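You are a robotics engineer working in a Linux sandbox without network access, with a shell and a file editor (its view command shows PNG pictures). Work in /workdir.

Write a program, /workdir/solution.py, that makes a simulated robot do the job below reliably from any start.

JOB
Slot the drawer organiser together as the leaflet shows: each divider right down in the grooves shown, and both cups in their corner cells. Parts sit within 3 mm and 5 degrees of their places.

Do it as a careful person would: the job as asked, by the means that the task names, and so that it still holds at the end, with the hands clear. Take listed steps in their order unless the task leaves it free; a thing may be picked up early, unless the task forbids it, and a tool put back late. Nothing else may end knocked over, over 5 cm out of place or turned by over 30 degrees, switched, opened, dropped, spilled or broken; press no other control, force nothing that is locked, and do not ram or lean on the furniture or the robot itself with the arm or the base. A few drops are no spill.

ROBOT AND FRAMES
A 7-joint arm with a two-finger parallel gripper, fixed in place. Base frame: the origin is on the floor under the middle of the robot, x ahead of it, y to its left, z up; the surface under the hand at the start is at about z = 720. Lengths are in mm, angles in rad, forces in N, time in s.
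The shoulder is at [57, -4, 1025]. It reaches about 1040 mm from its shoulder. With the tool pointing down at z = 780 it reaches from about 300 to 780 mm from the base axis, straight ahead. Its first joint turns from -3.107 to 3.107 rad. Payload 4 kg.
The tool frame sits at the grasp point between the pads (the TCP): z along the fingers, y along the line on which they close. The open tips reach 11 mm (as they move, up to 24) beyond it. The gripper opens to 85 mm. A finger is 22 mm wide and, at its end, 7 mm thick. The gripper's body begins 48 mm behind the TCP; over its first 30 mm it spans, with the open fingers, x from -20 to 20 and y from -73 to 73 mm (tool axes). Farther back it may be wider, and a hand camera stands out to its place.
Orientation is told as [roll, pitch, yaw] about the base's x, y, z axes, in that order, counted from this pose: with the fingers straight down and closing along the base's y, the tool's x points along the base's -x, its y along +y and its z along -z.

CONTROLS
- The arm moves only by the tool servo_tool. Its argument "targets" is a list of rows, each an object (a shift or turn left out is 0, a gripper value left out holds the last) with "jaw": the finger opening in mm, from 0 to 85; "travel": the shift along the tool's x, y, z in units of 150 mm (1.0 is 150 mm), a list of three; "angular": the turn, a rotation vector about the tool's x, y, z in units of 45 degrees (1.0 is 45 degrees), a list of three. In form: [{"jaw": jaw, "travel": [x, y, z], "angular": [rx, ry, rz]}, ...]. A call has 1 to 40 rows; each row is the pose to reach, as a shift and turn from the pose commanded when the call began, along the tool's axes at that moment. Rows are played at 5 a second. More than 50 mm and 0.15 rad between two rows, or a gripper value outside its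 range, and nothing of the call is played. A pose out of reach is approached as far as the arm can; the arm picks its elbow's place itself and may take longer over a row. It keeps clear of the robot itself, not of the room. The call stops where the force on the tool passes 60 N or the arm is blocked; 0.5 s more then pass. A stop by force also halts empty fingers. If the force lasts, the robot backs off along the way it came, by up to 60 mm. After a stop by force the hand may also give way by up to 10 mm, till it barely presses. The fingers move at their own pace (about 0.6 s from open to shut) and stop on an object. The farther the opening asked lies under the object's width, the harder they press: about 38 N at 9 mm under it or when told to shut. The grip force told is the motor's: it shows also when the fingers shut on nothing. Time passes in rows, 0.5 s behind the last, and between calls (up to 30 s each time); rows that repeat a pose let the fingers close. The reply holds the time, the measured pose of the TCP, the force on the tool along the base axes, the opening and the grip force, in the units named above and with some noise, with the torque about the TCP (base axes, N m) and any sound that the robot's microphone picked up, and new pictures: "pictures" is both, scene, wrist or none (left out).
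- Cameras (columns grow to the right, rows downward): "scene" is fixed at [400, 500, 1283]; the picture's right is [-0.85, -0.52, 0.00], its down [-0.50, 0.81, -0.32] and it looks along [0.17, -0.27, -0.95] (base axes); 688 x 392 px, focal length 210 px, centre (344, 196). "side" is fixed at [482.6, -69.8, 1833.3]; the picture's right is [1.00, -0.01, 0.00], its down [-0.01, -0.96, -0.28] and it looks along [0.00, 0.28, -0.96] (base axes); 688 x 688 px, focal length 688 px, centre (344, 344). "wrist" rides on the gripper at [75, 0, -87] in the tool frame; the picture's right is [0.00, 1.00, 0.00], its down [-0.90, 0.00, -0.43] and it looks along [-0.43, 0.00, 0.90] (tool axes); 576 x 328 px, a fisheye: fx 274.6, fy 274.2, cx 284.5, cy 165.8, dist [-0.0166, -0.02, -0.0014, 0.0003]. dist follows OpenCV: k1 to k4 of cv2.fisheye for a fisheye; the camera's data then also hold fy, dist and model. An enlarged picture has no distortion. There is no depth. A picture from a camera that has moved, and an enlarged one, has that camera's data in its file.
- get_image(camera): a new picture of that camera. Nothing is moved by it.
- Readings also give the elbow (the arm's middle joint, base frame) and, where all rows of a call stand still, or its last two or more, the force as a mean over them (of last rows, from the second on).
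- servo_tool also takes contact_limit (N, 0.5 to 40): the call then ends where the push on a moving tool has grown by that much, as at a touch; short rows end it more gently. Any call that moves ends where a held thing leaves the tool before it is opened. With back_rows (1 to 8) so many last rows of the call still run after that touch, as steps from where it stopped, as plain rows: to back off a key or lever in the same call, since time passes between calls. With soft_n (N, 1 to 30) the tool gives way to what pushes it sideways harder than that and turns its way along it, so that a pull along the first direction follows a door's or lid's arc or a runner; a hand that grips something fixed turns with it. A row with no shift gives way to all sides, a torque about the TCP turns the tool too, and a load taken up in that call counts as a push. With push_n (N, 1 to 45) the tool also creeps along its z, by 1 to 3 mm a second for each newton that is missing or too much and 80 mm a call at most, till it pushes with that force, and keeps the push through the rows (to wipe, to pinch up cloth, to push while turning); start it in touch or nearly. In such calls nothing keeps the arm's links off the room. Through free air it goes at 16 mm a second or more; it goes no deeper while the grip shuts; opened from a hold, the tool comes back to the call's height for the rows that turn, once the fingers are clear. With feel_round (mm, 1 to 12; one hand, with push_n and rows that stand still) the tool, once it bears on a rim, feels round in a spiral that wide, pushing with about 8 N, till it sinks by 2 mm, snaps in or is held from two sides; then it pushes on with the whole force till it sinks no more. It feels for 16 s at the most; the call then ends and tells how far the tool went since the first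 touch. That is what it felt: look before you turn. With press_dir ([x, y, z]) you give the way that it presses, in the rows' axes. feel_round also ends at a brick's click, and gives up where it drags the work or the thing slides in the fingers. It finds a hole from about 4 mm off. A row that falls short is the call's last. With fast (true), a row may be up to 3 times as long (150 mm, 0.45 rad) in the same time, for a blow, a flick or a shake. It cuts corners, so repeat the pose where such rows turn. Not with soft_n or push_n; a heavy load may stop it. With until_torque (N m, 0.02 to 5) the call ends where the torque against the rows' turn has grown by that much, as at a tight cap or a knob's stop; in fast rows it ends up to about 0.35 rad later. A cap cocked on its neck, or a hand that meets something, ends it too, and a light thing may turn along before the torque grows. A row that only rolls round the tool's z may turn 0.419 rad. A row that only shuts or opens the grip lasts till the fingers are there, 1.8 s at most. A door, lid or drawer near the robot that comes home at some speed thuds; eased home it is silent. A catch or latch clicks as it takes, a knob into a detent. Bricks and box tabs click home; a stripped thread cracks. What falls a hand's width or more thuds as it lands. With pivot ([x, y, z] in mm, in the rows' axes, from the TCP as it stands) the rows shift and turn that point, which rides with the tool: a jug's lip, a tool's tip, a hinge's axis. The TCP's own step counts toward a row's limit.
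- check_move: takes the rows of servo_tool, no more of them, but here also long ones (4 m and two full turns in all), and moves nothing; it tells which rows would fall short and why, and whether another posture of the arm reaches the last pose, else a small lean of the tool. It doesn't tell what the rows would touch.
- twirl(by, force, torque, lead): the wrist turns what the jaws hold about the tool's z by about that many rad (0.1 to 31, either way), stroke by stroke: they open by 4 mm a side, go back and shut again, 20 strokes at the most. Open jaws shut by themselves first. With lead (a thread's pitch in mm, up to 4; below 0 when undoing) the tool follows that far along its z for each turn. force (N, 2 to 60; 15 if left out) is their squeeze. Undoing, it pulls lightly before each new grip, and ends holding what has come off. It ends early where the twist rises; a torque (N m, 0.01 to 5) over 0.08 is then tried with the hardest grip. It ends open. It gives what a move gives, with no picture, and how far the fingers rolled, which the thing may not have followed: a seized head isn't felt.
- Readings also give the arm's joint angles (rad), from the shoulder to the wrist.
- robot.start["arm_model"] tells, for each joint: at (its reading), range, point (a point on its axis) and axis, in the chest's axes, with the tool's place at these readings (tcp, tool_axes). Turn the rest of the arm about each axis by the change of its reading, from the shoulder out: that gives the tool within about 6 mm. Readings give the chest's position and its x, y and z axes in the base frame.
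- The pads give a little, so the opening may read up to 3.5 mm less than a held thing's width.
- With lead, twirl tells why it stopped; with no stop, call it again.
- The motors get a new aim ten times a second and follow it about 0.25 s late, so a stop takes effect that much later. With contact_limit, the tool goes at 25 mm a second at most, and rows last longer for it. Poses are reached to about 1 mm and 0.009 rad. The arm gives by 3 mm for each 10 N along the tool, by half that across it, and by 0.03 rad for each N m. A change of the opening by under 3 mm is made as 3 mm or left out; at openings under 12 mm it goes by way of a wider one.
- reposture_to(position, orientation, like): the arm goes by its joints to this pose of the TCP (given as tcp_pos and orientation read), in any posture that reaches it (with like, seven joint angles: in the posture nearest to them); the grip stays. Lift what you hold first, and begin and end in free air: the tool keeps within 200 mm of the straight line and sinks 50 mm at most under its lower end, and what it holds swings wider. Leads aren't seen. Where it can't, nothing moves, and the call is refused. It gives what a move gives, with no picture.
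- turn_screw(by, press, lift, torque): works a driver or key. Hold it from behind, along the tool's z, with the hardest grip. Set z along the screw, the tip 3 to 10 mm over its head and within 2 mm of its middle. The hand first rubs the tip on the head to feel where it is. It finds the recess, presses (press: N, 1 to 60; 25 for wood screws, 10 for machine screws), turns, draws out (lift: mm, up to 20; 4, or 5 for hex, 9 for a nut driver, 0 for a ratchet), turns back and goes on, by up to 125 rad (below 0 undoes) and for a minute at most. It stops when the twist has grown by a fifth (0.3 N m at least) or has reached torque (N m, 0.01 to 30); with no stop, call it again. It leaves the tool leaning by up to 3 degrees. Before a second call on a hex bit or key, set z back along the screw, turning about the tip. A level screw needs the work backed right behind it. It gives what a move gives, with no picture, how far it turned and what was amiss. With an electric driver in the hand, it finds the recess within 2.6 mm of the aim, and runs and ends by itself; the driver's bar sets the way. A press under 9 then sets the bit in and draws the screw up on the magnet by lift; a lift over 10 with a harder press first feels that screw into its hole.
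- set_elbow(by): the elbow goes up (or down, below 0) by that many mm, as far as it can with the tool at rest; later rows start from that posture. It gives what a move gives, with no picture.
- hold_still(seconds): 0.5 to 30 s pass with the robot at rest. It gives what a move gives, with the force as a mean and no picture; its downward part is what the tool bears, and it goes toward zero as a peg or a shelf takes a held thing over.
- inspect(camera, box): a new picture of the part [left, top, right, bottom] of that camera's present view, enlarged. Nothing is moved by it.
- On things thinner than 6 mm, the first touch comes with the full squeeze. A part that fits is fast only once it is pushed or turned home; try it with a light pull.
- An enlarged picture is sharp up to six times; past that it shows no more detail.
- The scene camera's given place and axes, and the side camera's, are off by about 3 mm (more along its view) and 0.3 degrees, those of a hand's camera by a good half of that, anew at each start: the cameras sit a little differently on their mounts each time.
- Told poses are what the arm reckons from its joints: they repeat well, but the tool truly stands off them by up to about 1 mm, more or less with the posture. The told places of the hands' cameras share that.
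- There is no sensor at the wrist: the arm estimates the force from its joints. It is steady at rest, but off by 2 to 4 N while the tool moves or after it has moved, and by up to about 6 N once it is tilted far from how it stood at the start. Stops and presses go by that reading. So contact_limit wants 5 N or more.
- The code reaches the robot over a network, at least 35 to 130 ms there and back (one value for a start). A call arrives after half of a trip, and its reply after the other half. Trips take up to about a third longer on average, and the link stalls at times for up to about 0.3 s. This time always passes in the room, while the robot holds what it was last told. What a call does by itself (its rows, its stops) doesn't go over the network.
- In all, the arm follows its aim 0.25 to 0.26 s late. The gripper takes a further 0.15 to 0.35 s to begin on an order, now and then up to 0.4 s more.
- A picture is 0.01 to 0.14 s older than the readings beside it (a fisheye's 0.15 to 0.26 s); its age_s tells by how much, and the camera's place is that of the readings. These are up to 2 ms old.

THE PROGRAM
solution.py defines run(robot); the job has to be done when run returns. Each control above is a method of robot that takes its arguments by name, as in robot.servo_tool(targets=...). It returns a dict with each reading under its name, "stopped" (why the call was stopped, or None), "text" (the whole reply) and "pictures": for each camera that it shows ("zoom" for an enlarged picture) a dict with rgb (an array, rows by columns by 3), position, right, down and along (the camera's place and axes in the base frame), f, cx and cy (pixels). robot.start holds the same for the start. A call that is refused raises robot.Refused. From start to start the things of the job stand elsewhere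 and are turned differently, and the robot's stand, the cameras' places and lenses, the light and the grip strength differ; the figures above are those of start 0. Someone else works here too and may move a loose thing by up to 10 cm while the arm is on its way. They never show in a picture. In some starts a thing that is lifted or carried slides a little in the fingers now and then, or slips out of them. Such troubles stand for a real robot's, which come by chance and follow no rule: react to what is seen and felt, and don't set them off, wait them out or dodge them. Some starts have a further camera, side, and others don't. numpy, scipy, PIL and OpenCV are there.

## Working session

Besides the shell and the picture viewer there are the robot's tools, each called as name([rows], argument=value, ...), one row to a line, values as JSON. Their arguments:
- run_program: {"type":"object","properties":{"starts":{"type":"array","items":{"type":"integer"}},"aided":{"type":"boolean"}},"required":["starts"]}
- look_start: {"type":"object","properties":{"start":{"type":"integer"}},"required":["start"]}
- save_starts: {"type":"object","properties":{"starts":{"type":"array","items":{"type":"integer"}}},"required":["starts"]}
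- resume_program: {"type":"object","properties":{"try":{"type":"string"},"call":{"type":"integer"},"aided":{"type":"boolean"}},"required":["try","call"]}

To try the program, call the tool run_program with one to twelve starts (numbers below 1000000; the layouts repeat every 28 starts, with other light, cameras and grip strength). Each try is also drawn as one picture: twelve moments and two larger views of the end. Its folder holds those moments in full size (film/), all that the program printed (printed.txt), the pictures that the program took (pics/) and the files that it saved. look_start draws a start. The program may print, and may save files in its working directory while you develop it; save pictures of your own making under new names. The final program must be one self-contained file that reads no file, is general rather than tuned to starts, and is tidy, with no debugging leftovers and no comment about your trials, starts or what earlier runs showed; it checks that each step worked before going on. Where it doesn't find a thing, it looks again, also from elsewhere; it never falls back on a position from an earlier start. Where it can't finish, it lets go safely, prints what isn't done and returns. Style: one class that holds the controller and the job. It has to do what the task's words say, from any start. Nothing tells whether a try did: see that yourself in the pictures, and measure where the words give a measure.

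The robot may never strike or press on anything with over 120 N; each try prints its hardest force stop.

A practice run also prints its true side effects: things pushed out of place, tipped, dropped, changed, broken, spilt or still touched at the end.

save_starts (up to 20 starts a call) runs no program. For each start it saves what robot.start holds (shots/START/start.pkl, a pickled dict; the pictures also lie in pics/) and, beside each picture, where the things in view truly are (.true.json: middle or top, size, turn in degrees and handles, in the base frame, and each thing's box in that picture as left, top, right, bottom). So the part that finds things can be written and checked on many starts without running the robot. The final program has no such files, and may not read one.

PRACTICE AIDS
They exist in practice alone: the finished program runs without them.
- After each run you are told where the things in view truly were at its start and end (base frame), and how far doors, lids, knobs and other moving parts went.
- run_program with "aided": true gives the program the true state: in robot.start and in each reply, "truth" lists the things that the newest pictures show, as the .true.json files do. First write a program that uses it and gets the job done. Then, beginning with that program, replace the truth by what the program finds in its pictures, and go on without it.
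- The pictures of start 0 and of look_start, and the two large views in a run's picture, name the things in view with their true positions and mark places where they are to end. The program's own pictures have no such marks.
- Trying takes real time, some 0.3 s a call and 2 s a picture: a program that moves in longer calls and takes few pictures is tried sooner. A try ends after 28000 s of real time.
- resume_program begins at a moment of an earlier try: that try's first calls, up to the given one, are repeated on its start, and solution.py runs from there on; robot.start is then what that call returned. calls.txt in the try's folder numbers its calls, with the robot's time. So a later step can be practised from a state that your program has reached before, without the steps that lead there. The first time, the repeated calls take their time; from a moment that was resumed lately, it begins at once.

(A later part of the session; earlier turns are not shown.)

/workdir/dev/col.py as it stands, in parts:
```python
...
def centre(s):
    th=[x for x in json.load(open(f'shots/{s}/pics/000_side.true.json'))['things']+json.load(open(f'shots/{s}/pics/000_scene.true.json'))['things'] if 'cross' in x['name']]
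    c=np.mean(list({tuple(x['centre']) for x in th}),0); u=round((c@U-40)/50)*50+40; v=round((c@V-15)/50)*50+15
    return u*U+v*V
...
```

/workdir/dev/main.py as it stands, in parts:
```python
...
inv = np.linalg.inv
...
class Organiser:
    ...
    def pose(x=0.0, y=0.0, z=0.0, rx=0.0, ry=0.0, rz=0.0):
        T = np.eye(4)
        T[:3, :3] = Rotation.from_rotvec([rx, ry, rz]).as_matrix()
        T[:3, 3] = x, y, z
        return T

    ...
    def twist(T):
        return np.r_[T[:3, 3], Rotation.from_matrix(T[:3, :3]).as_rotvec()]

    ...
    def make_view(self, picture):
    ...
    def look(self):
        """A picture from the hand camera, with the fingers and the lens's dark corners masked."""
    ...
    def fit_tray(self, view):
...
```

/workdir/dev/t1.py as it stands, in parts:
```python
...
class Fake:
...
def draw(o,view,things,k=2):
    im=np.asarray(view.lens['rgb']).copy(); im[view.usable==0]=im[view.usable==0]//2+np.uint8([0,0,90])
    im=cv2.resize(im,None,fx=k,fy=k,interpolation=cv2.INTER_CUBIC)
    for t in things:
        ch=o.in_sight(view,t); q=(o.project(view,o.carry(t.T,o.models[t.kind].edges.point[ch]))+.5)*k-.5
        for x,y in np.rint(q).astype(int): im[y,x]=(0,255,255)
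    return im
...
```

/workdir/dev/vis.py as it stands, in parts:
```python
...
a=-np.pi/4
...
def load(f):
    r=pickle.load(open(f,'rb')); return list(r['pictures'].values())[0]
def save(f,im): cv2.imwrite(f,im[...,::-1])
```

```bash
cd /workdir && cat dev/main.py
```

```text
"""Slots the drawer organiser together: long, cross and short dividers, then the cups.

Things are found by matching box models of the kit to the edges in the hand camera's pictures.
Poses are 4 x 4 matrices in mm.  A thing's frame sits in the middle of its top, x along its length.
"""
from types import SimpleNamespace as Record

import cv2
import numpy as np
from scipy.spatial.transform import Rotation

QUARTER = np.pi / 2
inv = np.linalg.inv
norm = np.linalg.norm


class Organiser:
    SIZE = {'tray': (360, 208, 45), 'long': (345, 10, 40), 'cross': (192, 8, 40),
            'short': (60, 6, 40), 'cup': (52, 52, 54)}
    GROOVES = ((-115, 3.45), (-60, 3.45), (-5, 3.45), (50.2, 4.7), (112.1, 4.7))   # place, half width
    RAIL = 33.0                              # the long dividers' distance from the tray's middle
    BOARD = (780, 286)
    FLOOR, BOARD_TOP, BENCH = -40, -45, -57  # heights from the tray's rim
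    RIM = 777                                # about where the rim is in the base frame

    # The leaflet's steps in the tray's frame (x towards the wide grooves): kind, x, y, turn.
    PLAN = (('long', 0, 33, 0), ('long', 0, -33, 0),
            ('cross', 50.2, 0, QUARTER), ('cross', 112.1, 0, QUARTER),
            ('short', -115, 66.2, QUARTER), ('short', -60, 66.2, QUARTER), ('short', -5, 66.2, QUARTER),
            ('short', -60, 0, QUARTER), ('short', -115, -66.2, QUARTER),
            ('cup', 143.1, 66, 0), ('cup', 143.1, -66, 0))
    # The kit board's holders: the first places to look for a divider.
    HOLDERS = (('long', 0, 134, 0), ('long', 0, -134, 0),
               ('cross', -228, 0, QUARTER), ('cross', 228, 0, QUARTER),
               ('short', -280, 60, QUARTER), ('short', -280, -54.5, QUARTER), ('short', 280, 60, QUARTER),
               ('short', 280, -54.5, QUARTER), ('short', 335, -54.5, QUARTER))

    SHOULDER = np.array([60.0, 0.0, 1025.0])
    HAND_LENGTH, ARM_LENGTH = 309.5, 722.0   # wrist centre to TCP; usable shoulder to wrist centre
    DOWN = np.diag([-1.0, 1.0, -1.0, 1.0])
    VIEW_SIGMA = (0.7, 0.7, 0.7, 0.0015, 0.0015, 0.0015)

    def __init__(self, robot):
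        self.robot = robot
        self.note(robot.start)
        self.aim = self.tool
        self.models = {kind: self.build_model(kind) for kind in self.SIZE}
        self.random = np.random.default_rng(0)
        self.mount_error = np.eye(4)
        self.mounts = []
        self.cast = np.zeros(2)
        self.tray = None
        self.parts = []

    # ------------------------------------------------------------------ geometry

    @staticmethod
    def pose(x=0.0, y=0.0, z=0.0, rx=0.0, ry=0.0, rz=0.0):
        T = np.eye(4)
        T[:3, :3] = Rotation.from_rotvec([rx, ry, rz]).as_matrix()
        T[:3, 3] = x, y, z
        return T

    @staticmethod
    def poses(twists):
        T = np.tile(np.eye(4), (len(twists), 1, 1))
        T[:, :3, :3] = Rotation.from_rotvec(twists[:, 3:]).as_matrix()
        T[:, :3, 3] = twists[:, :3]
        return T

    @staticmethod
    def twist(T):
        return np.r_[T[:3, 3], Rotation.from_matrix(T[:3, :3]).as_rotvec()]

    @staticmethod
    def carry(T, points):
        """The points moved by a pose, or by each of a stack of poses."""
        return points @ np.swapaxes(T[..., :3, :3], -1, -2) + T[..., None, :3, 3]

    @staticmethod
    def inside(boxes, points, margin=0.0):
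        p = points[:, None]
        return ((p > boxes[:, :, 0] - margin) & (p < boxes[:, :, 1] + margin)).all(2).any(1)

    @staticmethod
    def corners(box):
        return np.array(np.meshgrid(*box)).reshape(3, -1).T

    @staticmethod
    def between(half, gaps):
        """The stretches of -half .. half that the gaps (middle, half width) leave."""
        ends = [-half] + [mid + side * width for mid, width in gaps for side in (-1, 1)] + [half]
        return list(zip(ends[::2], ends[1::2]))

    def block(self, kind):
        length, width, height = self.SIZE[kind]
        return [(-length / 2, length / 2), (-width / 2, width / 2), (-height, 0)]

    def boxes(self, kind):
        x, y, z = self.block(kind)
        if kind == 'tray':
            rails = [(-self.RAIL, 5.55), (self.RAIL, 5.55)]
            boxes = [[x, y, (z[0], self.FLOOR)]]
            for side in (-1, 1):
                boxes += [[x, (side * 96.7, side * y[1]), z], [(side * 172.8, side * x[1]), y, z]]
                boxes += [[rib, (side * 94, side * 97), z] for rib in self.between(173, self.GROOVES)]
                boxes += [[(side * 170.1, side * 173), rib, z] for rib in self.between(97, rails)]
        elif kind == 'long':
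            boxes = [[stretch, y, z] for stretch in self.between(x[1], self.GROOVES)]
            boxes += [[(mid - w, mid + w), (-2.65, 2.65), z] for mid, w in self.GROOVES[:3]]
            boxes += [[(mid - w, mid + w), y, (z[0], z[0] / 2)] for mid, w in self.GROOVES[3:]]
        elif kind == 'cross':
            boxes = [[leg, y, z] for leg in self.between(x[1], [(-self.RAIL, 5.75), (self.RAIL, 5.75)])]
            boxes += [[x, y, (z[0] / 2, 0)]]
        elif kind == 'cup':
            boxes = [[x, y, (z[0], z[0] + 3)]]
            for wall in ((x[0], x[0] + 3), (x[1] - 3, x[1])):
                boxes += [[x, wall, z], [wall, y, z]]
        else:
            boxes = [[x, y, z]]
        return np.sort(np.array(boxes, float), axis=2)

    def edges(self, boxes, spacing):
        """Points on the convex edges of a union of boxes, with each edge's direction and two face normals."""
        axes = np.eye(3)
        rows = []
        for box in boxes:
            for a in range(3):
                b, c = (a + 1) % 3, (a + 2) % 3
                length = box[a, 1] - box[a, 0]
                count = int(np.ceil(spacing(length)))
                for share in (np.arange(count) + 0.5) / count:
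                    for i, j in np.ndindex(2, 2):
                        point = axes[a] * (box[a, 0] + share * length) + axes[b] * box[b, i] + axes[c] * box[c, j]
                        rows.append((point, axes[a], axes[b] * (2 * i - 1), axes[c] * (2 * j - 1)))
        point, way, n1, n2 = np.array(rows).transpose(1, 0, 2)
        filled = sum(self.inside(boxes, point + 0.05 * (i * n1 + j * n2) + 0.013 * way).astype(int)
                     for i in (-1, 1) for j in (-1, 1))
        keep = filled == 1
        bevel = 0.13 * (n1 + n2)
        return Record(point=(point - bevel)[keep], way=way[keep], n1=n1[keep], n2=n2[keep])

    def build_model(self, kind):
        boxes, block = self.boxes(kind), np.array([self.block(kind)], float)
        outline = self.edges(block, lambda length: length ** 0.5 / 1.5)
        if kind in ('cup', 'tray'):
            rim = (outline.point[:, 2] > -1) & (outline.way[:, 2] == 0)
            wall = 3 if kind == 'cup' else 10
            up = np.tile([0.0, 0.0, 1.0], (rim.sum(), 1))
            inner = outline.point[rim] - (wall - 0.26) * (outline.n1 + outline.n2 - [0, 0, 1])[rim]
            for name, more in (('point', inner), ('way', outline.way[rim]), ('n1', up), ('n2', up)):
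                setattr(outline, name, np.r_[getattr(outline, name), more])
        core = np.random.default_rng(1).uniform(0.12, 0.88, (24, 3))
        return Record(boxes=boxes, edges=self.edges(boxes, lambda length: length / 2.5), outline=outline,
                      core=block[0, :, 0] + core * (block[0, :, 1] - block[0, :, 0]))

    @staticmethod
    def tip_length(gap):
        return 24 - (gap / 2 - 5) ** 2 / 108

    def hand_boxes(self, gap):
        half, tip = gap / 2, self.tip_length(gap)
        finger = [((-11, 11), (half, half + 7), (tip - 38, tip)),
                  ((-11, 11), (half + 7, half + 14), (tip - 38, tip - 12)),
                  ((-14, 14), (half + 2, half + 22), (tip - 48, tip - 28)),
                  ((-19, 19), (half + 1, half + 33), (tip - 62, tip - 42)),
                  ((-20, 20), (half + 20, min(half + 48, 73)), (-78, tip - 56))]
        boxes = [(x, (side * y[0], side * y[1]), z) for x, y, z in finger for side in (-1, 1)]
        boxes += [((-20, 20), (-73, 73), (-85, -50)), ((-58, 43), (-45, 45), (-260, -82)),
                  ((43, 98), (-45, 45), (-170, -80))]
        return np.sort(np.array(boxes, float), axis=2)

    # ------------------------------------------------------------------ arm

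    def note(self, reply):
        self.reply = reply
        self.tool = self.DOWN.copy()
        self.tool[:3, :3] = Rotation.from_euler('xyz', reply['orientation']).as_matrix() @ self.DOWN[:3, :3]
        self.tool[:3, 3] = reply['tcp_pos']
        self.gap = reply['finger_gap']

    def play(self, path, jaw=None, **options):
        """Runs the tool through the poses, one a row.  False if it was stopped."""
        for first in range(0, len(path), 20):
            rows = []
            for T in path[first:first + 20]:
                step = self.twist(inv(self.aim) @ T)
                rows.append({'travel': list(step[:3] / 150), 'angular': list(step[3:] / (np.pi / 4))})
                if jaw is not None:
                    rows[-1]['jaw'] = float(jaw)
            self.note(self.robot.servo_tool(targets=rows, pictures='none', **options))
            self.aim = self.tool if self.reply['stopped'] else T
            if self.reply['stopped']:
                return False
        return True

    def bearing(self, T):
        x, y = T[:2, 3] - self.SHOULDER[:2]
        return np.arctan2(y, x)

    @staticmethod
    def heading(T):
        """The tool's turn about the vertical, whatever its lean."""
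        return np.arctan2(-T[0, 1] - T[1, 0], T[1, 1] - T[0, 0])

    def wrist_angle(self, T):
        """About what the last joint reads at that pose."""
        return (self.heading(T) - self.bearing(T)) % (2 * np.pi) - np.pi

    def stretch(self, T):
        return norm(T[:3, 3] - self.HAND_LENGTH * T[:3, 2] - self.SHOULDER)

    def line(self, start, goal, step):
        """Poses from start to goal, easing in and out, turning the way that the last joint allows."""
        turn = (self.heading(goal) - self.heading(start) + np.pi) % (2 * np.pi) - np.pi
        last_joint = self.reply['joint angles'][6] + turn - self.bearing(goal) + self.bearing(start)
        turn += 2 * np.pi * round((self.wrist_angle(goal) - last_joint) / (2 * np.pi)) * (abs(turn) > 0.3)
        lean = self.twist(inv(self.pose(rz=turn) @ start) @ goal)[3:]
        count = int(np.ceil(1.5 * max(norm(goal[:3, 3] - start[:3, 3]) / step,
                                      (abs(turn) + norm(lean)) / 0.14, 0.1)))
        path = []
        for share in np.arange(1, count + 1) / count:
            share = share * share * (3 - 2 * share)
            T = self.pose(rz=share * turn) @ start @ self.pose(0, 0, 0, *(share * lean))
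            T[:3, 3] = start[:3, 3] + share * (goal[:3, 3] - start[:3, 3])
            path.append(T)
        return path

    def move(self, *goals, jaw=None, step=45):
        """Through free air by way of the goals.  False if it was stopped."""
        self.aim = self.tool
        path = []
        for goal in goals:
            path += self.line(path[-1] if path else self.aim, goal, step)
        return self.play(path + [goals[-1]], jaw)

    def feel(self, goal, force):
        """Slowly towards the goal, ending at a touch.  True if it got there."""
        return self.play(self.line(self.aim, goal, 6), contact_limit=force)

    def grip(self, jaw):
        self.play([self.aim] * 3, jaw)

    def raised(self, T, height):
        return self.pose(z=height) @ T

    def settle(self, goal, shift_limit, turn_limit):
        """Brings the measured pose onto the goal, always coming from one side so that the joints lag alike."""
        for _ in range(7):
            self.aim = self.tool
            back = self.raised(goal, 5) @ self.pose(rz=0.02)
            if not self.play([back, self.raised(goal, 3) @ self.pose(rz=0.006), goal, goal]):
                return False
            turn = self.twist(inv(goal) @ self.tool)[5]
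            if norm(self.tool[:2, 3] - goal[:2, 3]) < shift_limit and abs(turn) < turn_limit:
                break
        return True

    # ------------------------------------------------------------------ pictures

    def make_view(self, picture):
        told = np.eye(4)
        told[:3] = np.stack([picture[key] for key in ('right', 'down', 'along', 'position')], axis=1)
        told[:3, :3] = Rotation.from_matrix(told[:3, :3]).as_matrix()
        rgb = np.asarray(picture['rgb'], np.float32)
        light = np.log(cv2.GaussianBlur(rgb, (0, 0), 0.8) + 4)
        height, width = rgb.shape[:2]
        view = Record(told=told, T=told, lens=picture, sharp=cv2.GaussianBlur(rgb, (0, 0), 0.6),
                      tint=light[..., ::2] - light[..., 1:2], usable=np.zeros((height, width), np.uint8))
        view.usable[3:-3, 3:-3] = 1
        gx, gy = (cv2.Sobel(np.log(view.sharp + 20), cv2.CV_32F, *order) / 8 for order in ((1, 0), (0, 1)))
        xx, yy, xy = (gx * gx).sum(2), (gy * gy).sum(2), (gx * gy).sum(2)
        view.field = np.dstack([xx - yy, 2 * xy]) / (xx + yy + 0.035 ** 2)[..., None]
        return view

    def look(self):
        """A picture from the hand camera, with the fingers and the lens's dark corners masked."""
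        view = self.make_view(self.robot.get_image(camera='wrist')['pictures']['wrist'])
        self.mounts.append(self.twist(inv(self.tool) @ view.told))
        turn = Rotation.from_rotvec(np.array(self.mounts)[:, 3:]).mean().as_rotvec()
        view.tool = view.told @ inv(self.pose(*np.mean(self.mounts, axis=0)[:3], *turn))
        view.T = view.told @ self.mount_error
        rows, columns = np.indices(view.usable.shape)
        view.usable[np.hypot(rows - rows.mean(), columns - columns.mean()) > 0.485 * columns.shape[1]] = 0
        hand = np.zeros_like(view.usable)
        for box in self.hand_boxes(self.gap)[:10]:
            self.paint(hand, view, self.carry(view.tool, self.corners(box)))
        view.usable[cv2.dilate(hand, np.ones((7, 7), np.uint8)) > 0] = 0
        return view

    def drift(self, view):
        """What takes the arm's told poses into the frame in which the view was fitted."""
        return view.T @ inv(view.told @ self.mount_error)

    @staticmethod
    def image_of(lens, points):
        """Pixels of points that are given in the camera's frame."""
        x, y, z = np.moveaxis(points, -1, 0)
        if 'dist' in lens:
            radius = np.hypot(x, y) + 1e-9
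            angle = np.minimum(np.arctan2(radius, z), 1.5)
            scale = angle * np.polyval(np.r_[lens['dist'][::-1], 1], angle * angle) / radius
        else:
            scale = 1 / np.maximum(z, 1)
        return np.stack([lens['cx'] - 0.5 + lens['f'] * scale * x,
                         lens['cy'] - 0.5 + lens.get('fy', lens['f']) * scale * y], axis=-1)

    def project(self, view, points):
        return self.image_of(view.lens, (points - view.T[:3, 3]) @ view.T[:3, :3])

    @staticmethod
    def sample(image, pixels):
        """The image at the nearest pixels; beyond its border, at the border."""
        columns, rows = np.moveaxis(np.rint(pixels).astype(int), -1, 0)
        return image[np.clip(rows, 0, image.shape[0] - 1), np.clip(columns, 0, image.shape[1] - 1)]

    def paint(self, mask, view, points):
        cv2.fillConvexPoly(mask, cv2.convexHull(np.rint(self.project(view, points)).astype(np.int32)), 1)

    def cover(self, view, things, margin):
        """The pixels that these things take up."""
        mask = np.zeros_like(view.usable)
        for thing in things:
            for box in self.models[thing.kind].boxes[thing.kind == 'tray':]:
                cuts = np.linspace(*box[0], int((box[0, 1] - box[0, 0]) / 50) + 2)
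                for piece in zip(cuts, cuts[1:]):
                    self.paint(mask, view, self.carry(thing.T, self.corners([piece, box[1], box[2]])))
        return cv2.dilate(mask, np.ones((2 * margin + 1,) * 2, np.uint8)) > 0

    def colour(self, view, kind):
        """How much each pixel looks like the cups' white or the dividers' brown, from 0 to 1."""
        red, blue = np.moveaxis(view.tint - self.cast, -1, 0)
        if kind == 'cup':
            return np.clip((blue - 0.6 * np.abs(red - 0.02) + 0.19) / 0.06, 0, 1)
        return np.clip((red + 0.3 * blue - 0.075) / 0.05, 0, 1)

    # ------------------------------------------------------------------ fitting

    def in_sight(self, view, thing):
        """Indices of the thing's edge points that the view shows."""
        edges = self.models[thing.kind].edges
        points = self.carry(thing.T, edges.point)
        chosen = np.flatnonzero(self.sample(view.usable, self.project(view, points)))
        for other in [self.tray] + self.parts + [thing]:
            start = self.carry(inv(other.T), points[chosen])
            ray = self.carry(inv(other.T), view.T[None, :3, 3]) - start
            ray = ray / norm(ray, axis=1, keepdims=True) + 1e-9
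            boxes = self.models[other.kind].boxes + np.array([0.2, -0.2])
            ends = (boxes - start[:, None, :, None]) / ray[:, None, :, None]
            chosen = chosen[~(ends.max(3).min(2) > np.maximum(ends.min(3).max(2), 0)).any(1)]
        return chosen

    def match(self, view, thing, chosen, reach):
        """Seeks each edge point's edge in the picture, up to reach pixels across it.

        Gives the offsets, their weights, and their slopes for twists of the thing and of the camera."""
        edges = self.models[thing.kind].edges
        to_camera = inv(view.T) @ thing.T
        points = self.carry(to_camera, edges.point[chosen])
        pixels = self.image_of(view.lens, points)
        slopes = np.stack([self.image_of(view.lens, points + 0.01 * e) - pixels for e in np.eye(3)], axis=2) / 0.01
        along = np.einsum('nij,nj->ni', slopes, edges.way[chosen] @ to_camera[:3, :3].T)
        length = norm(along, axis=1)
        along /= length[:, None] + 1e-9
        across = along[:, ::-1] * [-1, 1]
        steps = np.arange(-reach - 1, reach + 1.01, 0.25)
        profile = 0
        for shift in (-0.8, 0.8):
            grid = ((pixels + shift * along)[:, None] + steps[:, None] * across[:, None]).astype(np.float32)
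            profile = profile + cv2.remap(view.sharp, grid[..., 0], grid[..., 1], cv2.INTER_CUBIC) / 2
        rise = norm(profile[:, 4:] - profile[:, :-4], axis=2)
        before, rise, after, steps = rise[:, :-2], rise[:, 1:-1], rise[:, 2:], steps[3:-3]
        merit = np.where((rise > before) & (rise >= after), rise, 0) * np.exp(-(steps / reach) ** 2)
        best = np.arange(len(chosen)), merit.argmax(1)
        offset = steps[best[1]] + (before - after)[best] / (8 * (before + after - 2 * rise)[best] - 1e-6)
        weight = np.clip((rise[best] - 4) / 16, 0, 1) * (merit[best] > 0) * np.clip(length * 2.5, 0, 1)
        push = np.einsum('ni,nij->nj', across, slopes)
        own = push @ to_camera[:3, :3]
        return (np.clip(offset, -reach - 1, reach + 1), weight,
                np.c_[own, np.cross(edges.point[chosen], own)], -np.c_[push, np.cross(points, push)])

    def fit(self, views, free, anchors=(), view_sigma=None, mount_sigma=None, reaches=(4, 2.5, 1.5, 1.5)):
        """Moves the free things (thing, sigmas) till their edges lie on those in the views.

        With view_sigma each camera pose gives too, and with mount_sigma the camera's place on the hand.
        Each thing gets a quality: the share of its edges in sight that were met."""
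        things = [thing for thing, _ in free] + list(anchors)
        movers = things[:len(free)] + list(views)
        sigmas = [sigma for _, sigma in free] + [view_sigma] * len(views) + [mount_sigma]
        stiffness = np.concatenate([np.full(6, 1e14) if s is None else np.array(s, float) ** -2 for s in sigmas])
        starts = [mover.T for mover in movers]
        state = np.zeros(len(stiffness))
        sight = [(v, t, self.in_sight(view, thing)) for v, view in enumerate(views) for t, thing in enumerate(things)]
        sight = [entry for entry in sight if len(entry[2])]
        for thing in things:
            thing.quality, thing.seen = 0.0, 0
        if not sight:
            return
        for reach in reaches:
            rows = []
            for v, t, chosen in sight:
                offset, weight, by_thing, by_camera = self.match(views[v], things[t], chosen, reach)
                slopes = np.zeros((len(chosen), len(sigmas), 6))
                slopes[:, len(free) + v] = slopes[:, -1] = by_camera
                if t < len(free):
                    slopes[:, t] = by_thing
                rows.append((offset, weight, slopes.reshape(len(chosen), -1), np.full(len(chosen), t)))
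            offset, weight, slopes, owner = (np.concatenate(column) for column in zip(*rows))
            trust = weight
            for _ in range(5):
                weighted = slopes.T * trust
                step = np.linalg.solve(weighted @ slopes + np.diag(stiffness), weighted @ offset - stiffness * state)
                miss = offset - slopes @ step
                trust = weight / (1 + (miss / (0.3 * reach)) ** 2)
            state += step
            changes = self.poses(state.reshape(-1, 6))
            for i, mover in enumerate(movers):
                mover.T = starts[i] @ (changes[i] if i < len(free) else changes[-1] @ changes[i])
        self.mount_error = self.mount_error @ changes[-1]
        for t, thing in enumerate(things):
            mine = owner == t
            thing.seen = int(mine.sum())
            thing.quality = ((np.abs(miss) < 0.7) & (weight > 0.1))[mine].sum() / max(thing.seen, 1)

    def likeness(self, kind, candidates, layers):
        """How well each candidate pose's outline lies on edges, and its body on the right colour."""
        model = self.models[kind]
        outline = model.outline
        edge = edges_seen = body = body_seen = 0
        for view, field, colour in layers:
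            to_camera = inv(view.T) @ candidates
            points = self.carry(to_camera, outline.point)
            pixels = self.image_of(view.lens, points)
            x, y = np.moveaxis(self.image_of(view.lens, self.carry(to_camera, outline.point + outline.way)) - pixels, -1, 0)
            ray = inv(to_camera)[:, None, :3, 3] - outline.point
            shown = (((ray * outline.n1).sum(2) > 0) | ((ray * outline.n2).sum(2) > 0)) * self.sample(view.usable, pixels)
            found = self.sample(field, pixels)
            edge += (shown * ((y * y - x * x) * found[..., 0] - 2 * x * y * found[..., 1]) / (x * x + y * y + 0.01)).sum(1)
            edges_seen += shown.sum(1)
            if colour is not None:
                pixels = self.image_of(view.lens, self.carry(to_camera, model.core))
                shown = self.sample(view.usable, pixels)
                body += (shown * self.sample(colour, pixels)).sum(1)
                body_seen += shown.sum(1)
        return edge / (edges_seen + 0.15 * len(outline.point)) + 0.5 * body / (body_seen + 3)

    def climb(self, kind, seeds, views, spread, colours=None, keep=60):
        """Random hill climbing from the best seeds, coarse to fine.  Gives poses and scores, best first."""
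        colours = colours or [None] * len(views)
        seeds = np.array(seeds)
        for blur, scale, count in ((3, 1, keep), (2, 0.6, keep // 2), (1.2, 0.3, keep // 4), (0.6, 0.12, keep // 8)):
            layers = [(view, cv2.GaussianBlur(view.field, (0, 0), blur) * (1 + 0.4 * blur), colour)
                      for view, colour in zip(views, colours)]
            scores = np.concatenate([self.likeness(kind, seeds[i:i + 2000], layers) for i in range(0, len(seeds), 2000)])
            order = np.argsort(-scores)[:max(count, 1)]
            seeds, scores = seeds[order], scores[order]
            tries = max(24, 300 // len(seeds))
            for _ in range(4):
                twists = self.random.normal(size=(len(seeds) * tries, 6)) * spread * scale
                twists *= self.random.uniform(size=twists.shape) < 0.6
                twists[::tries] = 0
                trials = np.repeat(seeds, tries, axis=0) @ self.poses(twists)
                scores = self.likeness(kind, trials, layers).reshape(-1, tries)
                seeds = trials[scores.argmax(1) + tries * np.arange(len(seeds))]
                scores = scores.max(1)
        order = np.argsort(-scores)
        return seeds[order], scores[order]

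    # ------------------------------------------------------------------ finding the tray

    def spot_board(self, views):
        """The pose of the tray, but for half a turn, at which the kit's colours fit the views best."""
        cell, half = 5.0, 220
        grid = (np.indices((2 * half, 2 * half))[::-1].transpose(1, 2, 0) - half) * cell + [350, 0]
        x, y = (np.indices((69, 169))[::-1] - np.array([84, 34])[:, None, None]) * cell
        pattern = np.tile(np.float32([0.14, -0.24]), x.shape + (1,))
        pattern[(abs(x) < self.BOARD[0] / 2) & (abs(y) < self.BOARD[1] / 2)] = -0.02, -0.21
        pattern[(abs(x) < 235) & (abs(y) < 104) | (abs(x) < 180) & (abs(y) < 140)] = 0.15, -0.36
        maps = []
        for view in views:
            pixels = self.project(view, np.dstack([grid, np.full(grid.shape[:2], self.RIM - 35.0)]))
            shown = self.sample(view.usable * (view.sharp.min(2) > 25), pixels) > 0
            if shown.any():
                tint = self.sample(view.tint, pixels)
                tint = np.clip(tint - np.median(tint[shown], axis=0), -0.25, 0.25)
                maps.append((tint * shown[..., None]).astype(np.float32))
        best = -1, None
        for degrees in range(0, 180, 3):
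            turn = cv2.getRotationMatrix2D((half, half), degrees, 1)
            turned = [cv2.warpAffine(m, turn, m.shape[:2]) + self.random.normal(0, 0.03, m.shape).astype(np.float32) for m in maps]
            score = sum(np.maximum(cv2.matchTemplate(m, pattern, cv2.TM_CCOEFF_NORMED), 0) ** 2 for m in turned)
            _, top, _, (column, row) = cv2.minMaxLoc(score)
            if top > best[0]:
                best = top, (self.pose(350, 0, self.RIM, rz=np.radians(degrees))
                             @ self.pose((column + 84 - half) * cell, (row + 34 - half) * cell))
        return best[1]

    def outward(self, T):
        """The tray's pose, or the same turned by half, whichever has its y pointing away from the robot."""
        return T if T[:2, 1] @ T[:2, 3] > 0 else T @ self.pose(rz=np.pi)

    def over(self, x, y, height, turn):
        """The tool pointing down over a place in the tray's frame; at turn 0 the camera is on its -x side."""
        return self.tray.T @ self.pose(x, y, height, rz=turn) @ self.DOWN

    def fit_tray(self, view):
        seeds = self.tray.T @ self.poses(self.random.uniform(-1, 1, (3000, 6)) * [35, 35, 8, 0, 0, 0.12])
        best = self.climb('tray', seeds, [view], np.array([5, 5, 3, 0, 0, 0.02]), keep=32)[0][0]
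        choices = []
        for turn in (0, np.pi):
            self.tray = Record(kind='tray', T=best @ self.pose(rz=turn))
            self.fit([view], [(self.tray, (9, 9, 9, 1e-5, 1e-5, 0.05))], view_sigma=(0.1, 0.1, 0.1, 0.004, 0.004, 0.004))
            choices.append(self.tray)
        self.tray = max(choices, key=lambda tray: tray.quality)
        return self.tray.quality > 0.5
```

```bash
cd /workdir && cat dev/t1.py dev/base.py dev/vis.py dev/col.py dev/sheet.py dev/ex4.py; cat lay.txt | head -80
```

```text
import sys,time; sys.path.insert(0,'dev')
from main import *
import pickle
from col import centre
from vis import save
class Fake:
    def __init__(s,start): s.start=start; s.pic=start['pictures']['wrist']
    def get_image(s,camera): return {'pictures':{'wrist':s.pic}}
def draw(o,view,things,k=2):
    im=np.asarray(view.lens['rgb']).copy(); im[view.usable==0]=im[view.usable==0]//2+np.uint8([0,0,90])
    im=cv2.resize(im,None,fx=k,fy=k,interpolation=cv2.INTER_CUBIC)
    for t in things:
        ch=o.in_sight(view,t); q=(o.project(view,o.carry(t.T,o.models[t.kind].edges.point[ch]))+.5)*k-.5
        for x,y in np.rint(q).astype(int): im[y,x]=(0,255,255)
    return im
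if __name__=='__main__':
  for s in range(28):
    d=pickle.load(open(f'shots/{s}/start.pkl','rb')); t=time.time(); o=Organiser(Fake(d)); t1=time.time()
    vs=[o.make_view(d['pictures']['scene']),o.look()]
    out=[]
    for v in (vs,vs[:1],vs[1:]):
        T=o.outward(o.spot_board(v)); out.append(np.r_[T[:2,3]-centre(s)[:2],np.degrees(o.twist(T)[5])+45].round())
    print(s,*out,round(t1-t,1),round((time.time()-t1)/3,1))
import numpy as np, pickle, time
from scipy.spatial.transform import Rotation as Rot
R0=np.diag([-1.,1.,-1.])
def rot_of(o): return Rot.from_euler('xyz',o).as_matrix()@R0
def down(yaw): return Rot.from_euler('z',yaw).as_matrix()@R0
class B:
    def __init__(s,robot):
        s.r=robot; s.last=robot.start; s.p=np.array(robot.start['tcp_pos'],float); s.R=rot_of(robot.start['orientation']); s.n=0; s.log=[]
    def go(s,p=None,R=None,jaw=None,step=40,astep=0.13,hold=1,**kw):
        p=s.p if p is None else np.array(p,float); R=s.R if R is None else R
        while True:
            d=s.R.T@(p-s.p); w=Rot.from_matrix(s.R.T@R).as_rotvec()
            n=max(1,int(np.ceil(max(np.linalg.norm(d)/step,np.linalg.norm(w)/astep))))
            m=min(n,40-hold)
            rows=[]
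            for i in list(range(1,m+1))+[m]*hold:
                row={'travel':list(d*i/n/150),'angular':list(w*i/n/(np.pi/4))}
                if jaw is not None: row['jaw']=float(jaw)
                rows.append(row)
            r=s.r.servo_tool(targets=rows,**kw); s.last=r
            s.p=s.p+s.R@d*m/n; s.R=s.R@Rot.from_rotvec(w*m/n).as_matrix()
            if r['stopped'] or m==n: break
        print('go',np.round(p,1),'->',r['tcp_pos'],r['orientation'],r['wrist_force'],r['finger_gap'],r['stopped'],np.round(r['joint angles'],2))
        if r['stopped']:
            print(r['text'])
            s.p=np.array(r['tcp_pos'],float); s.R=rot_of(r['orientation'])
        return r
    def keep(s,name,r):
        pickle.dump(r,open(name+'.pkl','wb'))
        return r
import numpy as np, cv2, pickle
def project(pic,X):
    X=np.asarray(X,float)-pic['position']
    x,y,z=X@pic['right'],X@pic['down'],X@pic['along']
    if 'dist' in pic:
        r=np.hypot(x,y)+1e-9; t=np.arctan2(r,z); k=pic['dist']; t2=t*t
        d=t*(1+t2*(k[0]+t2*(k[1]+t2*(k[2]+t2*k[3]))))
        return np.stack([pic['cx']+pic['f']*d*x/r,pic['cy']+pic['fy']*d*y/r],-1)
    return np.stack([pic['cx']+pic['f']*x/z,pic['cy']+pic['f']*y/z],-1)
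a=-np.pi/4
U=np.array([np.cos(a),np.sin(a),0]); V=np.array([-np.sin(a),np.cos(a),0]); Z=np.array([0,0,1.])
def ortho(pic,c,u0,u1,v0,v1,z,k=8,grid=10):
    u=u0+np.arange(int((u1-u0)*k))/k; v=v1-np.arange(int((v1-v0)*k))/k
    X=np.array([c[0],c[1],z])+u[None,:,None]*U+v[:,None,None]*V
    q=project(pic,X).astype(np.float32)
    im=cv2.remap(pic['rgb'],q[...,0],q[...,1],cv2.INTER_CUBIC)
    if grid:
        for x in np.arange(np.ceil(u0),u1):
            X=int(round((x-u0)*k)); L=14 if x%10==0 else 8 if x%5==0 else 4
            if k>=4 or x%5==0: cv2.line(im,(X,0),(X,L),(0,0,255),1)
            if x%grid==0: cv2.putText(im,'%d'%x,(X-10,26),0,0.4,(0,0,255))
        for y in np.arange(np.ceil(v0),v1):
            Y=int(round((v1-y)*k)); L=14 if y%10==0 else 8 if y%5==0 else 4
            if k>=4 or y%5==0: cv2.line(im,(0,Y),(L,Y),(0,0,255),1)
            if y%grid==0: cv2.putText(im,'%d'%y,(16,Y+4),0,0.4,(0,0,255))
    return im
def load(f):
    r=pickle.load(open(f,'rb')); return list(r['pictures'].values())[0]
def save(f,im): cv2.imwrite(f,im[...,::-1])
import sys,json; sys.path.insert(0,'dev')
from vis import *
def centre(s):
    th=[x for x in json.load(open(f'shots/{s}/pics/000_side.true.json'))['things']+json.load(open(f'shots/{s}/pics/000_scene.true.json'))['things'] if 'cross' in x['name']]
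    c=np.mean(list({tuple(x['centre']) for x in th}),0); u=round((c@U-40)/50)*50+40; v=round((c@V-15)/50)*50+15
    return u*U+v*V
if __name__=='__main__':
  for s in range(0,28):
    d=pickle.load(open(f'shots/{s}/start.pkl','rb')); c=centre(s); out='%2d'%s
    for cam in['wrist','scene']:
        p=d['pictures'][cam]; im=p['rgb'].astype(np.float32)+4
        out+=' |'
        for name,pts in dict(floor=[(u,v,737) for u in range(-100,100,20) for v in(-30,0,30)],board=[(u*k,v,732) for u in(300,320,370) for v in(-120,-100,0,10) for k in(1,-1)],top=[(u,v,772) for u in(-228,228) for v in range(-80,80,10)],table=[(u,-175,720) for u in range(-300,400,30)]).items():
            X=np.array([c+u*U+v*V+z*Z for u,v,z in pts]); q=project(p,X).astype(int); ok=(q[:,0]>30)&(q[:,0]<im.shape[1]-30)&(q[:,1]>0)&(q[:,1]<(200 if cam=='wrist' else 392))
            if ok.sum()<3: out+=' %17s'%'-'; continue
            x=im[q[ok,1],q[ok,0]]; out+=' %s %3d %5.2f %5.2f'%(name[0],np.median(x[:,1]),np.median(np.log(x[:,0]/x[:,1])),np.median(np.log(x[:,2]/x[:,1])))
    print(out)
import sys
from PIL import Image
def sheet(out,files,cols=2,scale=1.0):
    ims=[Image.open(f).convert('RGB') for f in files]
    ims=[i.resize((int(i.width*scale),int(i.height*scale)),Image.LANCZOS) if scale!=1 else i for i in ims]
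    w=max(i.width for i in ims); rows=[ims[k:k+cols] for k in range(0,len(ims),cols)]
    H=sum(max(i.height for i in r) for r in rows); W=Image.new('RGB',(w*cols,H)); y=0
    for r in rows:
        for k,i in enumerate(r): W.paste(i,(k*w,y))
        y+=max(i.height for i in r)
    W.save(out)
if __name__=='__main__': sheet(sys.argv[1],sys.argv[4:],int(sys.argv[2]),float(sys.argv[3]))
def run(robot):
    b=B(robot)
    c=np.array([569.22,229.81,0]); a=-np.pi/4
    U=np.array([np.cos(a),np.sin(a),0]); V=np.array([-np.sin(a),np.cos(a),0]); Z=np.array([0,0,1.])
    P=lambda u,v,z:c+u*U+v*V+z*Z
    yu=-np.pi/4; yv=-3*np.pi/4
    N=dict(pictures='none')
    def uv(r): 
        d=np.array(r['tcp_pos'])-c; return np.round([d@U,d@V,d[2]],2)
    b.go(P(0,-134,820),down(yu),jaw=26,**N)
    b.go(P(0,-134,776),step=10,**N)
    b.go(jaw=0,hold=4,**N)
    b.go(P(0,-134,830),step=10,**N)
    b.go(P(0,-33.3,830),step=20,**N)
    for k in (1,2,3,4,3,2,1,0):
        b.go(P(0,-33.3,830),down(yu+0.001*k),hold=0,**N)
        r=b.go(P(0,-33.3,824),**N); p=robot.get_image(camera='wrist')['pictures']['wrist']; print('#',k,uv(r),p['right'],np.arctan2(p['right'][1],p['right'][0]))
    for du,dv,dy in [(0,0,0),(0,.5,0),(0,1,0),(0,1.5,0),(0,2,0),(0,-.5,0),(0,-1,0),(0,-1.5,0),(0,-2,0),(.5,0,0),(1,0,0),(1.5,0,0),(-.5,0,0),(-1,0,0),(-1.5,0,0),(0,0,.004),(0,0,.008),(0,0,-.004),(0,0,-.008),(0,0,0)]:
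        b.go(P(du,-33.3+dv,830),down(yu+dy),hold=0,**N)
        r0=b.go(P(du,-33.3+dv,824),**N)
        r=b.go(P(du,-33.3+dv,812),step=3,contact_limit=8,**N)
        print('#',du,dv,dy,uv(r0),uv(r),r['orientation'],r['wrist_force'],r['moment'],r['stopped'])
        b.go(P(du,-33.3+dv,826),**N)
    r=b.keep('end',robot.get_image(camera='wrist')); print([t for t in r['truth'] if 'long' in t['name'] or 'tray' in t['name']])
== 0 tcp [448.7, 63.2, 1080.5] scene [ 400.  500. 1283.] cams ['scene', 'wrist', 'side'] chest [-0.1, -0.0, 1024.9]
  tray [534.0, 194.0, 754.0] [360.0, 208.0, 45.0] -45.0
    cross divider [-228.    1.] 752.0 [8.0, 192.0, 40.0] 0.0 0 r=516
    cross divider [228.  -0.] 752.0 [8.0, 192.0, 40.0] 0.0 0 r=696
    long divider [  -1. -134.] 752.0 [345.0, 10.0, 40.0] 0.0 0 r=450
    long divider [  0. 134.] 752.0 [345.0, 10.0, 40.0] 0.0 0 r=692
    organiser kit board [0. 0.] 732.0 [780.0, 286.0, 24.0] 0.0 0 r=568
    short divider [-281.   60.] 752.0 [6.0, 60.0, 40.0] 0.0 0 r=576
    short divider [-281.  -54.] 752.0 [6.0, 60.0, 40.0] 0.0 0 r=462
    short divider [279.  60.] 752.0 [6.0, 60.0, 40.0] 0.0 0 r=775
    short divider [279. -54.] 752.0 [6.0, 60.0, 40.0] 0.0 0 r=694
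    short divider [334. -54.] 752.0 [6.0, 60.0, 40.0] 0.0 0 r=736
    square cup [-424.   79.] 752.0 [52.0, 52.0, 54.0] -18.0 15 r=622
    square cup [361. 110.] 759.0 [52.0, 52.0, 54.0] 171.0 0 r=867
== 1 tcp [471.0, -51.1, 1075.2] scene [ 220.   500.  1442.9] cams ['scene', 'wrist', 'side'] chest [-0.0, 0.2, 1024.9]
no tray [('long divider', (368.0, 241.0, 752.0)), ('cross divider', (302.0, 497.0, 752.0)), ('square cup', (285.0, 653.0, 759.0)), ('long divider', (558.0, 431.0, 752.0)), ('cross divider', (624.0, 175.0, 752.0)), ('square cup', (750.0, 134.0, 759.0)), ('short divider', (308.0, 576.0, 752.0)), ('short divider', (226.0, 495.0, 752.0)), ('short divider', (704.0, 180.0, 752.0)), ('short divider', (622.0, 99.0, 752.0)), ('short divider', (661.0, 60.0, 752.0))]
== 2 tcp [491.9, 49.9, 1043.1] scene [  50.  500. 1443.] cams ['scene', 'wrist', 'side'] chest [0.2, 0.0, 1024.7]
  tray [499.0, 371.0, 754.0] [360.0, 208.0, 45.0] -45.0
    cross divider [-228.   -1.] 752.0 [8.0, 192.0, 40.0] 0.0 0 r=630
    cross divider [228.  -0.] 752.0 [8.0, 192.0, 40.0] 0.0 0 r=693
    long divider [  -0. -134.] 752.0 [345.0, 10.0, 40.0] 0.0 0 r=489
    long divider [ -1. 134.] 752.0 [345.0, 10.0, 40.0] 0.0 0 r=754
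    short divider [-281.   60.] 752.0 [6.0, 60.0, 40.0] 0.0 0 r=702
    short divider [-280.  -55.] 752.0 [6.0, 60.0, 40.0] 0.0 0 r=591
    short divider [279.  60.] 752.0 [6.0, 60.0, 40.0] 0.0 0 r=770
    short divider [280. -55.] 752.0 [6.0, 60.0, 40.0] 0.0 0 r=672
    short divider [335. -55.] 752.0 [6.0, 60.0, 40.0] 0.0 0 r=703
    square cup [-416.   54.] 754.0 [52.0, 52.0, 54.0] 136.0 13 r=745
    square cup [344.  60.] 759.0 [52.0, 52.0, 54.0] 0.0 0 r=803
== 3 tcp [449.0, 100.3, 1088.3] scene [ 220.  500. 1443.] cams ['scene', 'wrist', 'side'] chest [-0.1, 0.1, 1024.9]
  tray [534.0, 336.0, 754.0] [360.0, 208.0, 45.0] -45.0
    cross divider [-228.    0.] 752.0 [8.0, 192.0, 40.0] 0.0 0 r=621
    cross divider [228.  -0.] 752.0 [8.0, 192.0, 40.0] 0.0 0 r=717
    long divider [  -0. -134.] 752.0 [345.0, 10.0, 40.0] 0.0 0 r=501
    long divider [  1. 134.] 752.0 [345.0, 10.0, 40.0] 0.0 0 r=762
    organiser kit board [0. 0.] 732.0 [780.0, 286.0, 24.0] 0.0 0 r=631
    short divider [-280.   59.] 752.0 [6.0, 60.0, 40.0] 0.0 0 r=689
    short divider [-280.  -55.] 752.0 [6.0, 60.0, 40.0] 0.0 0 r=577
    short divider [280.  59.] 752.0 [6.0, 60.0, 40.0] 0.0 0 r=795
    short divider [280. -55.] 752.0 [6.0, 60.0, 40.0] 0.0 0 r=700
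    short divider [335. -55.] 752.0 [6.0, 60.0, 40.0] 0.0 0 r=734
    square cup [-355.   71.] 759.0 [52.0, 52.0, 54.0] -34.0 0 r=719
    square cup [358.  61.] 759.0 [52.0, 52.0, 54.0] -23.0 0 r=840
== 4 tcp [117.7, 444.3, 1009.6] scene [ 220.  500. 1283.] cams ['scene', 'wrist', 'side'] chest [0.0, 0.1, 1025.0]
no tray [('long divider', (439.0, 241.0, 752.0)), ('cross divider', (373.0, 497.0, 752.0)), ('square cup', (349.0, 632.0, 759.0)), ('long divider', (629.0, 430.0, 752.0)), ('cross divider', (695.0, 175.0, 752.0)), ('square cup', (860.0, 126.0, 759.0)), ('short divider', (378.0, 576.0, 752.0)), ('short divider', (297.0, 495.0, 752.0)), ('short divider', (774.0, 180.0, 752.0)), ('short divider', (693.0, 99.0, 752.0)), ('short divider', (732.0, 60.0, 752.0))]
== 5 tcp [459.3, -4.1, 1028.8] scene [ 220.  500. 1443.] cams ['scene', 'wrist', 'side'] chest [-0.1, -0.0, 1025.0]
no tray [('long divider', (404.0, 276.0, 752.0)), ('cross divider', (337.0, 532.0, 752.0)), ('square cup', (313.0, 672.0, 759.0)), ('long divider', (593.0, 466.0, 752.0)), ('cross divider', (660.0, 210.0, 752.0)), ('square cup', (818.0, 152.0, 759.0)), ('short divider', (343.0, 612.0, 752.0)), ('short divider', (262.0, 530.0, 752.0)), ('short divider', (739.0, 216.0, 752.0)), ('short divider', (658.0, 134.0, 752.0)), ('short divider', (697.0, 95.0, 752.0))]
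== 6 tcp [254.1, 389.3, 1077.9] scene [ 400.  650. 1443.] cams ['scene', 'wrist', 'side'] chest [0.1, -0.0, 1024.8]
no tray [('long divider', (474.0, 135.0, 752.0)), ('cross divider', (408.0, 391.0, 752.0)), ('square cup', (355.0, 554.0, 759.0)), ('long divider', (664.0, 324.0, 752.0)), ('cross divider', (730.0, 68.0, 752.0)), ('square cup', (933.0, -4.0, 752.0)), ('short divider', (414.0, 470.0, 752.0)), ('short divider', (332.0, 389.0, 752.0)), ('short divider', (810.0, 74.0, 752.0)), ('short divider', (728.0, -7.0, 752.0)), ('short divider', (767.0, -46.0, 752.0))]
== 7 tcp [348.7, 297.5, 1012.5] scene [ 400.  650. 1443.] cams ['scene', 'wrist', 'side'] chest [0.0, 0.0, 1024.8]
  tray [499.0, 371.0, 754.0] [360.0, 208.0, 45.0] -45.0
    cross divider [-228.   -1.] 752.0 [8.0, 192.0, 40.0] 0.0 0 r=630
    cross divider [228.  -0.] 752.0 [8.0, 192.0, 40.0] 0.0 0 r=693
    long divider [  -0. -134.] 752.0 [345.0, 10.0, 40.0] 0.0 0 r=489
    long divider [ -1. 134.] 752.0 [345.0, 10.0, 40.0] 0.0 0 r=754
    organiser kit board [0. 0.] 732.0 [780.0, 286.0, 24.0] 0.0 0 r=622
    short divider [-281.   60.] 752.0 [6.0, 60.0, 40.0] 0.0 0 r=702
    short divider [-280.  -55.] 752.0 [6.0, 60.0, 40.0] 0.0 0 r=591
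    short divider [279.  60.] 752.0 [6.0, 60.0, 40.0] 0.0 0 r=770
    short divider [280. -55.] 752.0 [6.0, 60.0, 40.0] 0.0 0 r=672
    short divider [335. -55.] 752.0 [6.0, 60.0, 40.0] 0.0 0 r=703
    square cup [-387.   54.] 759.0 [52.0, 52.0, 54.0] 143.0 0 r=732
    square cup [417. 120.] 753.0 [52.0, 52.0, 54.0] -164.0 18 r=894
== 8 tcp [469.6, -8.8, 1035.2] scene [ 220.  500. 1443.] cams ['scene', 'wrist', 'side'] chest [0.0, 0.0, 1024.8]
  tray [499.0, 300.0, 754.0] [360.0, 208.0, 45.0] -45.0
    cross divider [-229.    0.] 752.0 [8.0, 192.0, 40.0] 0.0 0 r=572
    cross divider [228.  -0.] 752.0 [8.0, 192.0, 40.0] 0.0 0 r=674
    long divider [  -1. -134.] 752.0 [345.0, 10.0, 40.0] 0.0 0 r=453
    long divider [ -1. 134.] 752.0 [345.0, 10.0, 40.0] 0.0 0 r=713
    organiser kit board [0. 0.] 732.0 [780.0, 286.0, 24.0] 0.0 0 r=582
    short divider [-281.   60.] 752.0 [6.0, 60.0, 40.0] 0.0 0 r=641
    short divider [-281.  -54.] 752.0 [6.0, 60.0, 40.0] 0.0 0 r=529
    short divider [279.  60.] 752.0 [6.0, 60.0, 40.0] 0.0 0 r=753
    short divider [280. -55.] 752.0 [6.0, 60.0, 40.0] 0.0 0 r=661
    short divider [334. -54.] 752.0 [6.0, 60.0, 40.0] 0.0 0 r=697
    square cup [-352.  109.] 759.0 [52.0, 52.0, 54.0] 9.0 0 r=706
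    square cup [388.  94.] 759.0 [52.0, 52.0, 54.0] -96.0 0 r=845
== 9 tcp [519.2, -160.5, 1008.5] scene [  50.  500. 1443.] cams ['scene', 'wrist', 'side'] chest [0.0, 0.0, 1024.8]
no tray [('long divider', (368.0, 170.0, 752.0)), ('cross divider', (302.0, 426.0, 752.0)), ('square cup', (224.0, 608.0, 754.0)), ('long divider', (587.0, 379.0, 740.0)), ('cross divider', (624.0, 104.0, 752.0)), ('square cup', (779.0, 66.0, 759.0)), ('short divider', (308.0, 506.0, 752.0)), ('short divider', (226.0, 424.0, 752.0)), ('short divider', (704.0, 109.0, 752.0)), ('short divider', (622.0, 28.0, 752.0)), ('short divider', (661.0, -11.0, 752.0)), ('orange t-shirt', (830.0, -156.0, 764.0))]
== 10 tcp [172.4, 426.4, 1084.7] scene [ 400.   650.  1442.9] cams ['scene', 'wrist', 'side'] chest [0.0, 0.1, 1024.7]
```

View /workdir/start0/pics/000_scene.png

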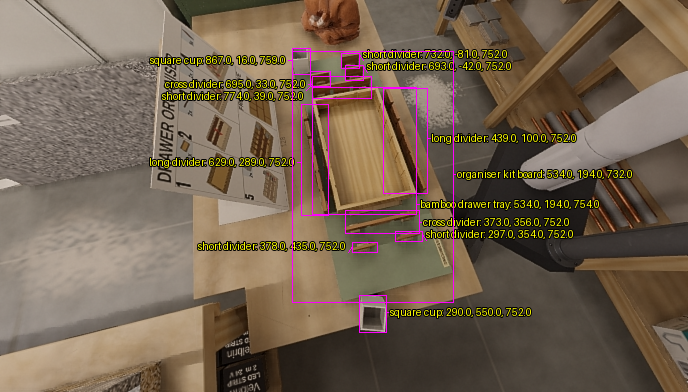

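View /workdir/start0/pics/000_wrist.png

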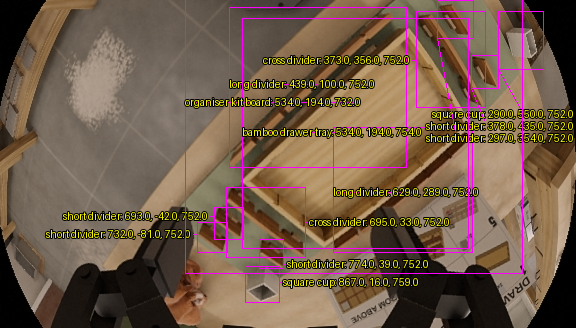

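View /workdir/start0/pics/000_side.png

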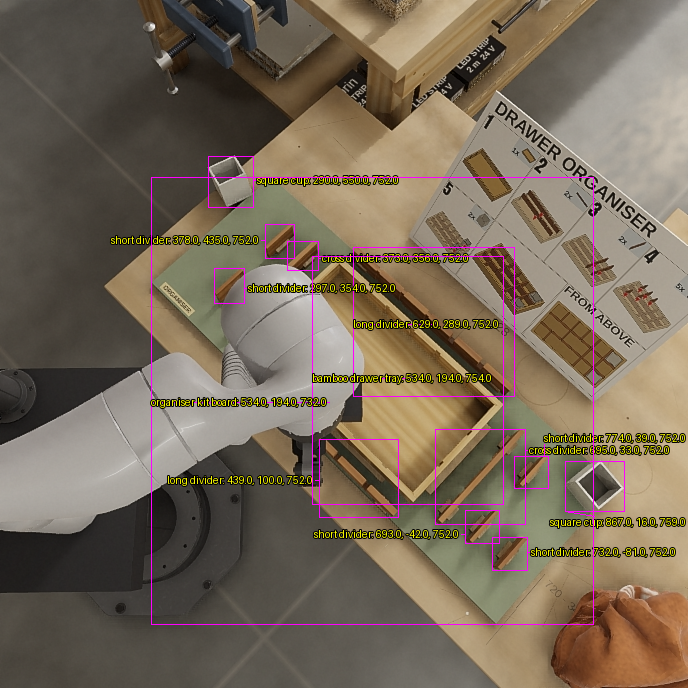

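```bash
cd /workdir && cat > dev/t2.py <<'EOF'
import sys,time; sys.path.insert(0,'dev')
from t1 import *
d=pickle.load(open('shots/6/start.pkl','rb'))
def mk(s=6):
    d=pickle.load(open(f'shots/{s}/start.pkl','rb')); f=Fake(d); o=Organiser(f); o.look(); return o,f
def feed(o,f,name,gap=None):
    r=pickle.load(open(name,'rb')); f.pic=r['pictures']['wrist']; v=o.make_view(f.pic)
    o.tool=v.told@inv(o.pose(*o.mounts[0])); o.gap=r.get('finger_gap',gap); return o.look()
TR=lambda s: Organiser.pose(*centre(s)[:2],777,rz=-np.pi/4)
if __name__=='__main__':
    o,f=mk(); ims=[]
    for n in 'abcdef':
        v=feed(o,f,f'runs/004_start6/{n}.pkl',85)
        o.tray=Record(kind='tray',T=TR(6)@o.pose(15,-12,3,rz=0.05)); t=time.time()
        ok=o.fit_tray(v)
        print(n,o.twist(inv(TR(6))@v.tool@o.DOWN).round(2),ok,round(o.tray.quality,2),o.tray.seen,o.twist(inv(TR(6))@o.tray.T).round(3),round(time.time()-t,1))
        ims.append(draw(o,v,[o.tray]))
    save('v/a.png',np.vstack([np.hstack(ims[i:i+2]) for i in (0,2)]))
EOF
python dev/t2.py
```

```text
a [  0.26 -60.04 222.73  -0.    -0.     1.57] True 0.83 1555 [ 1.055e+00 -2.200e-01  2.035e+00 -0.000e+00  0.000e+00 -1.000e-03] 0.3
b [ 3.0000e-02 -1.1067e+02  5.2570e+01 -0.0000e+00 -0.0000e+00  1.5700e+00] True 0.63 827 [ 1.302 -0.51   1.633  0.     0.    -0.002] 0.3
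c [-0.07 59.94 52.9  -0.    0.    1.57] True 0.95 766 [ 2.104e+00  2.500e-02  1.977e+00 -0.000e+00  0.000e+00 -2.000e-03] 0.3
d [130.03  -0.38  62.97  -0.     0.    -0.  ] True 0.57 640 [46.275  0.387  1.847  0.    -0.    -3.142] 0.3
e [229.39  -0.29  52.16  -0.     0.    -0.  ] True 0.94 351 [-9.700e-02  6.300e-02  2.208e+00  0.000e+00  0.000e+00 -2.000e-03] 0.3
f [-250.23   -0.65   53.34   -0.      0.      0.  ] False 0.38 370 [-11.912  -2.349   3.245   0.     -0.     -3.07 ] 0.2
```

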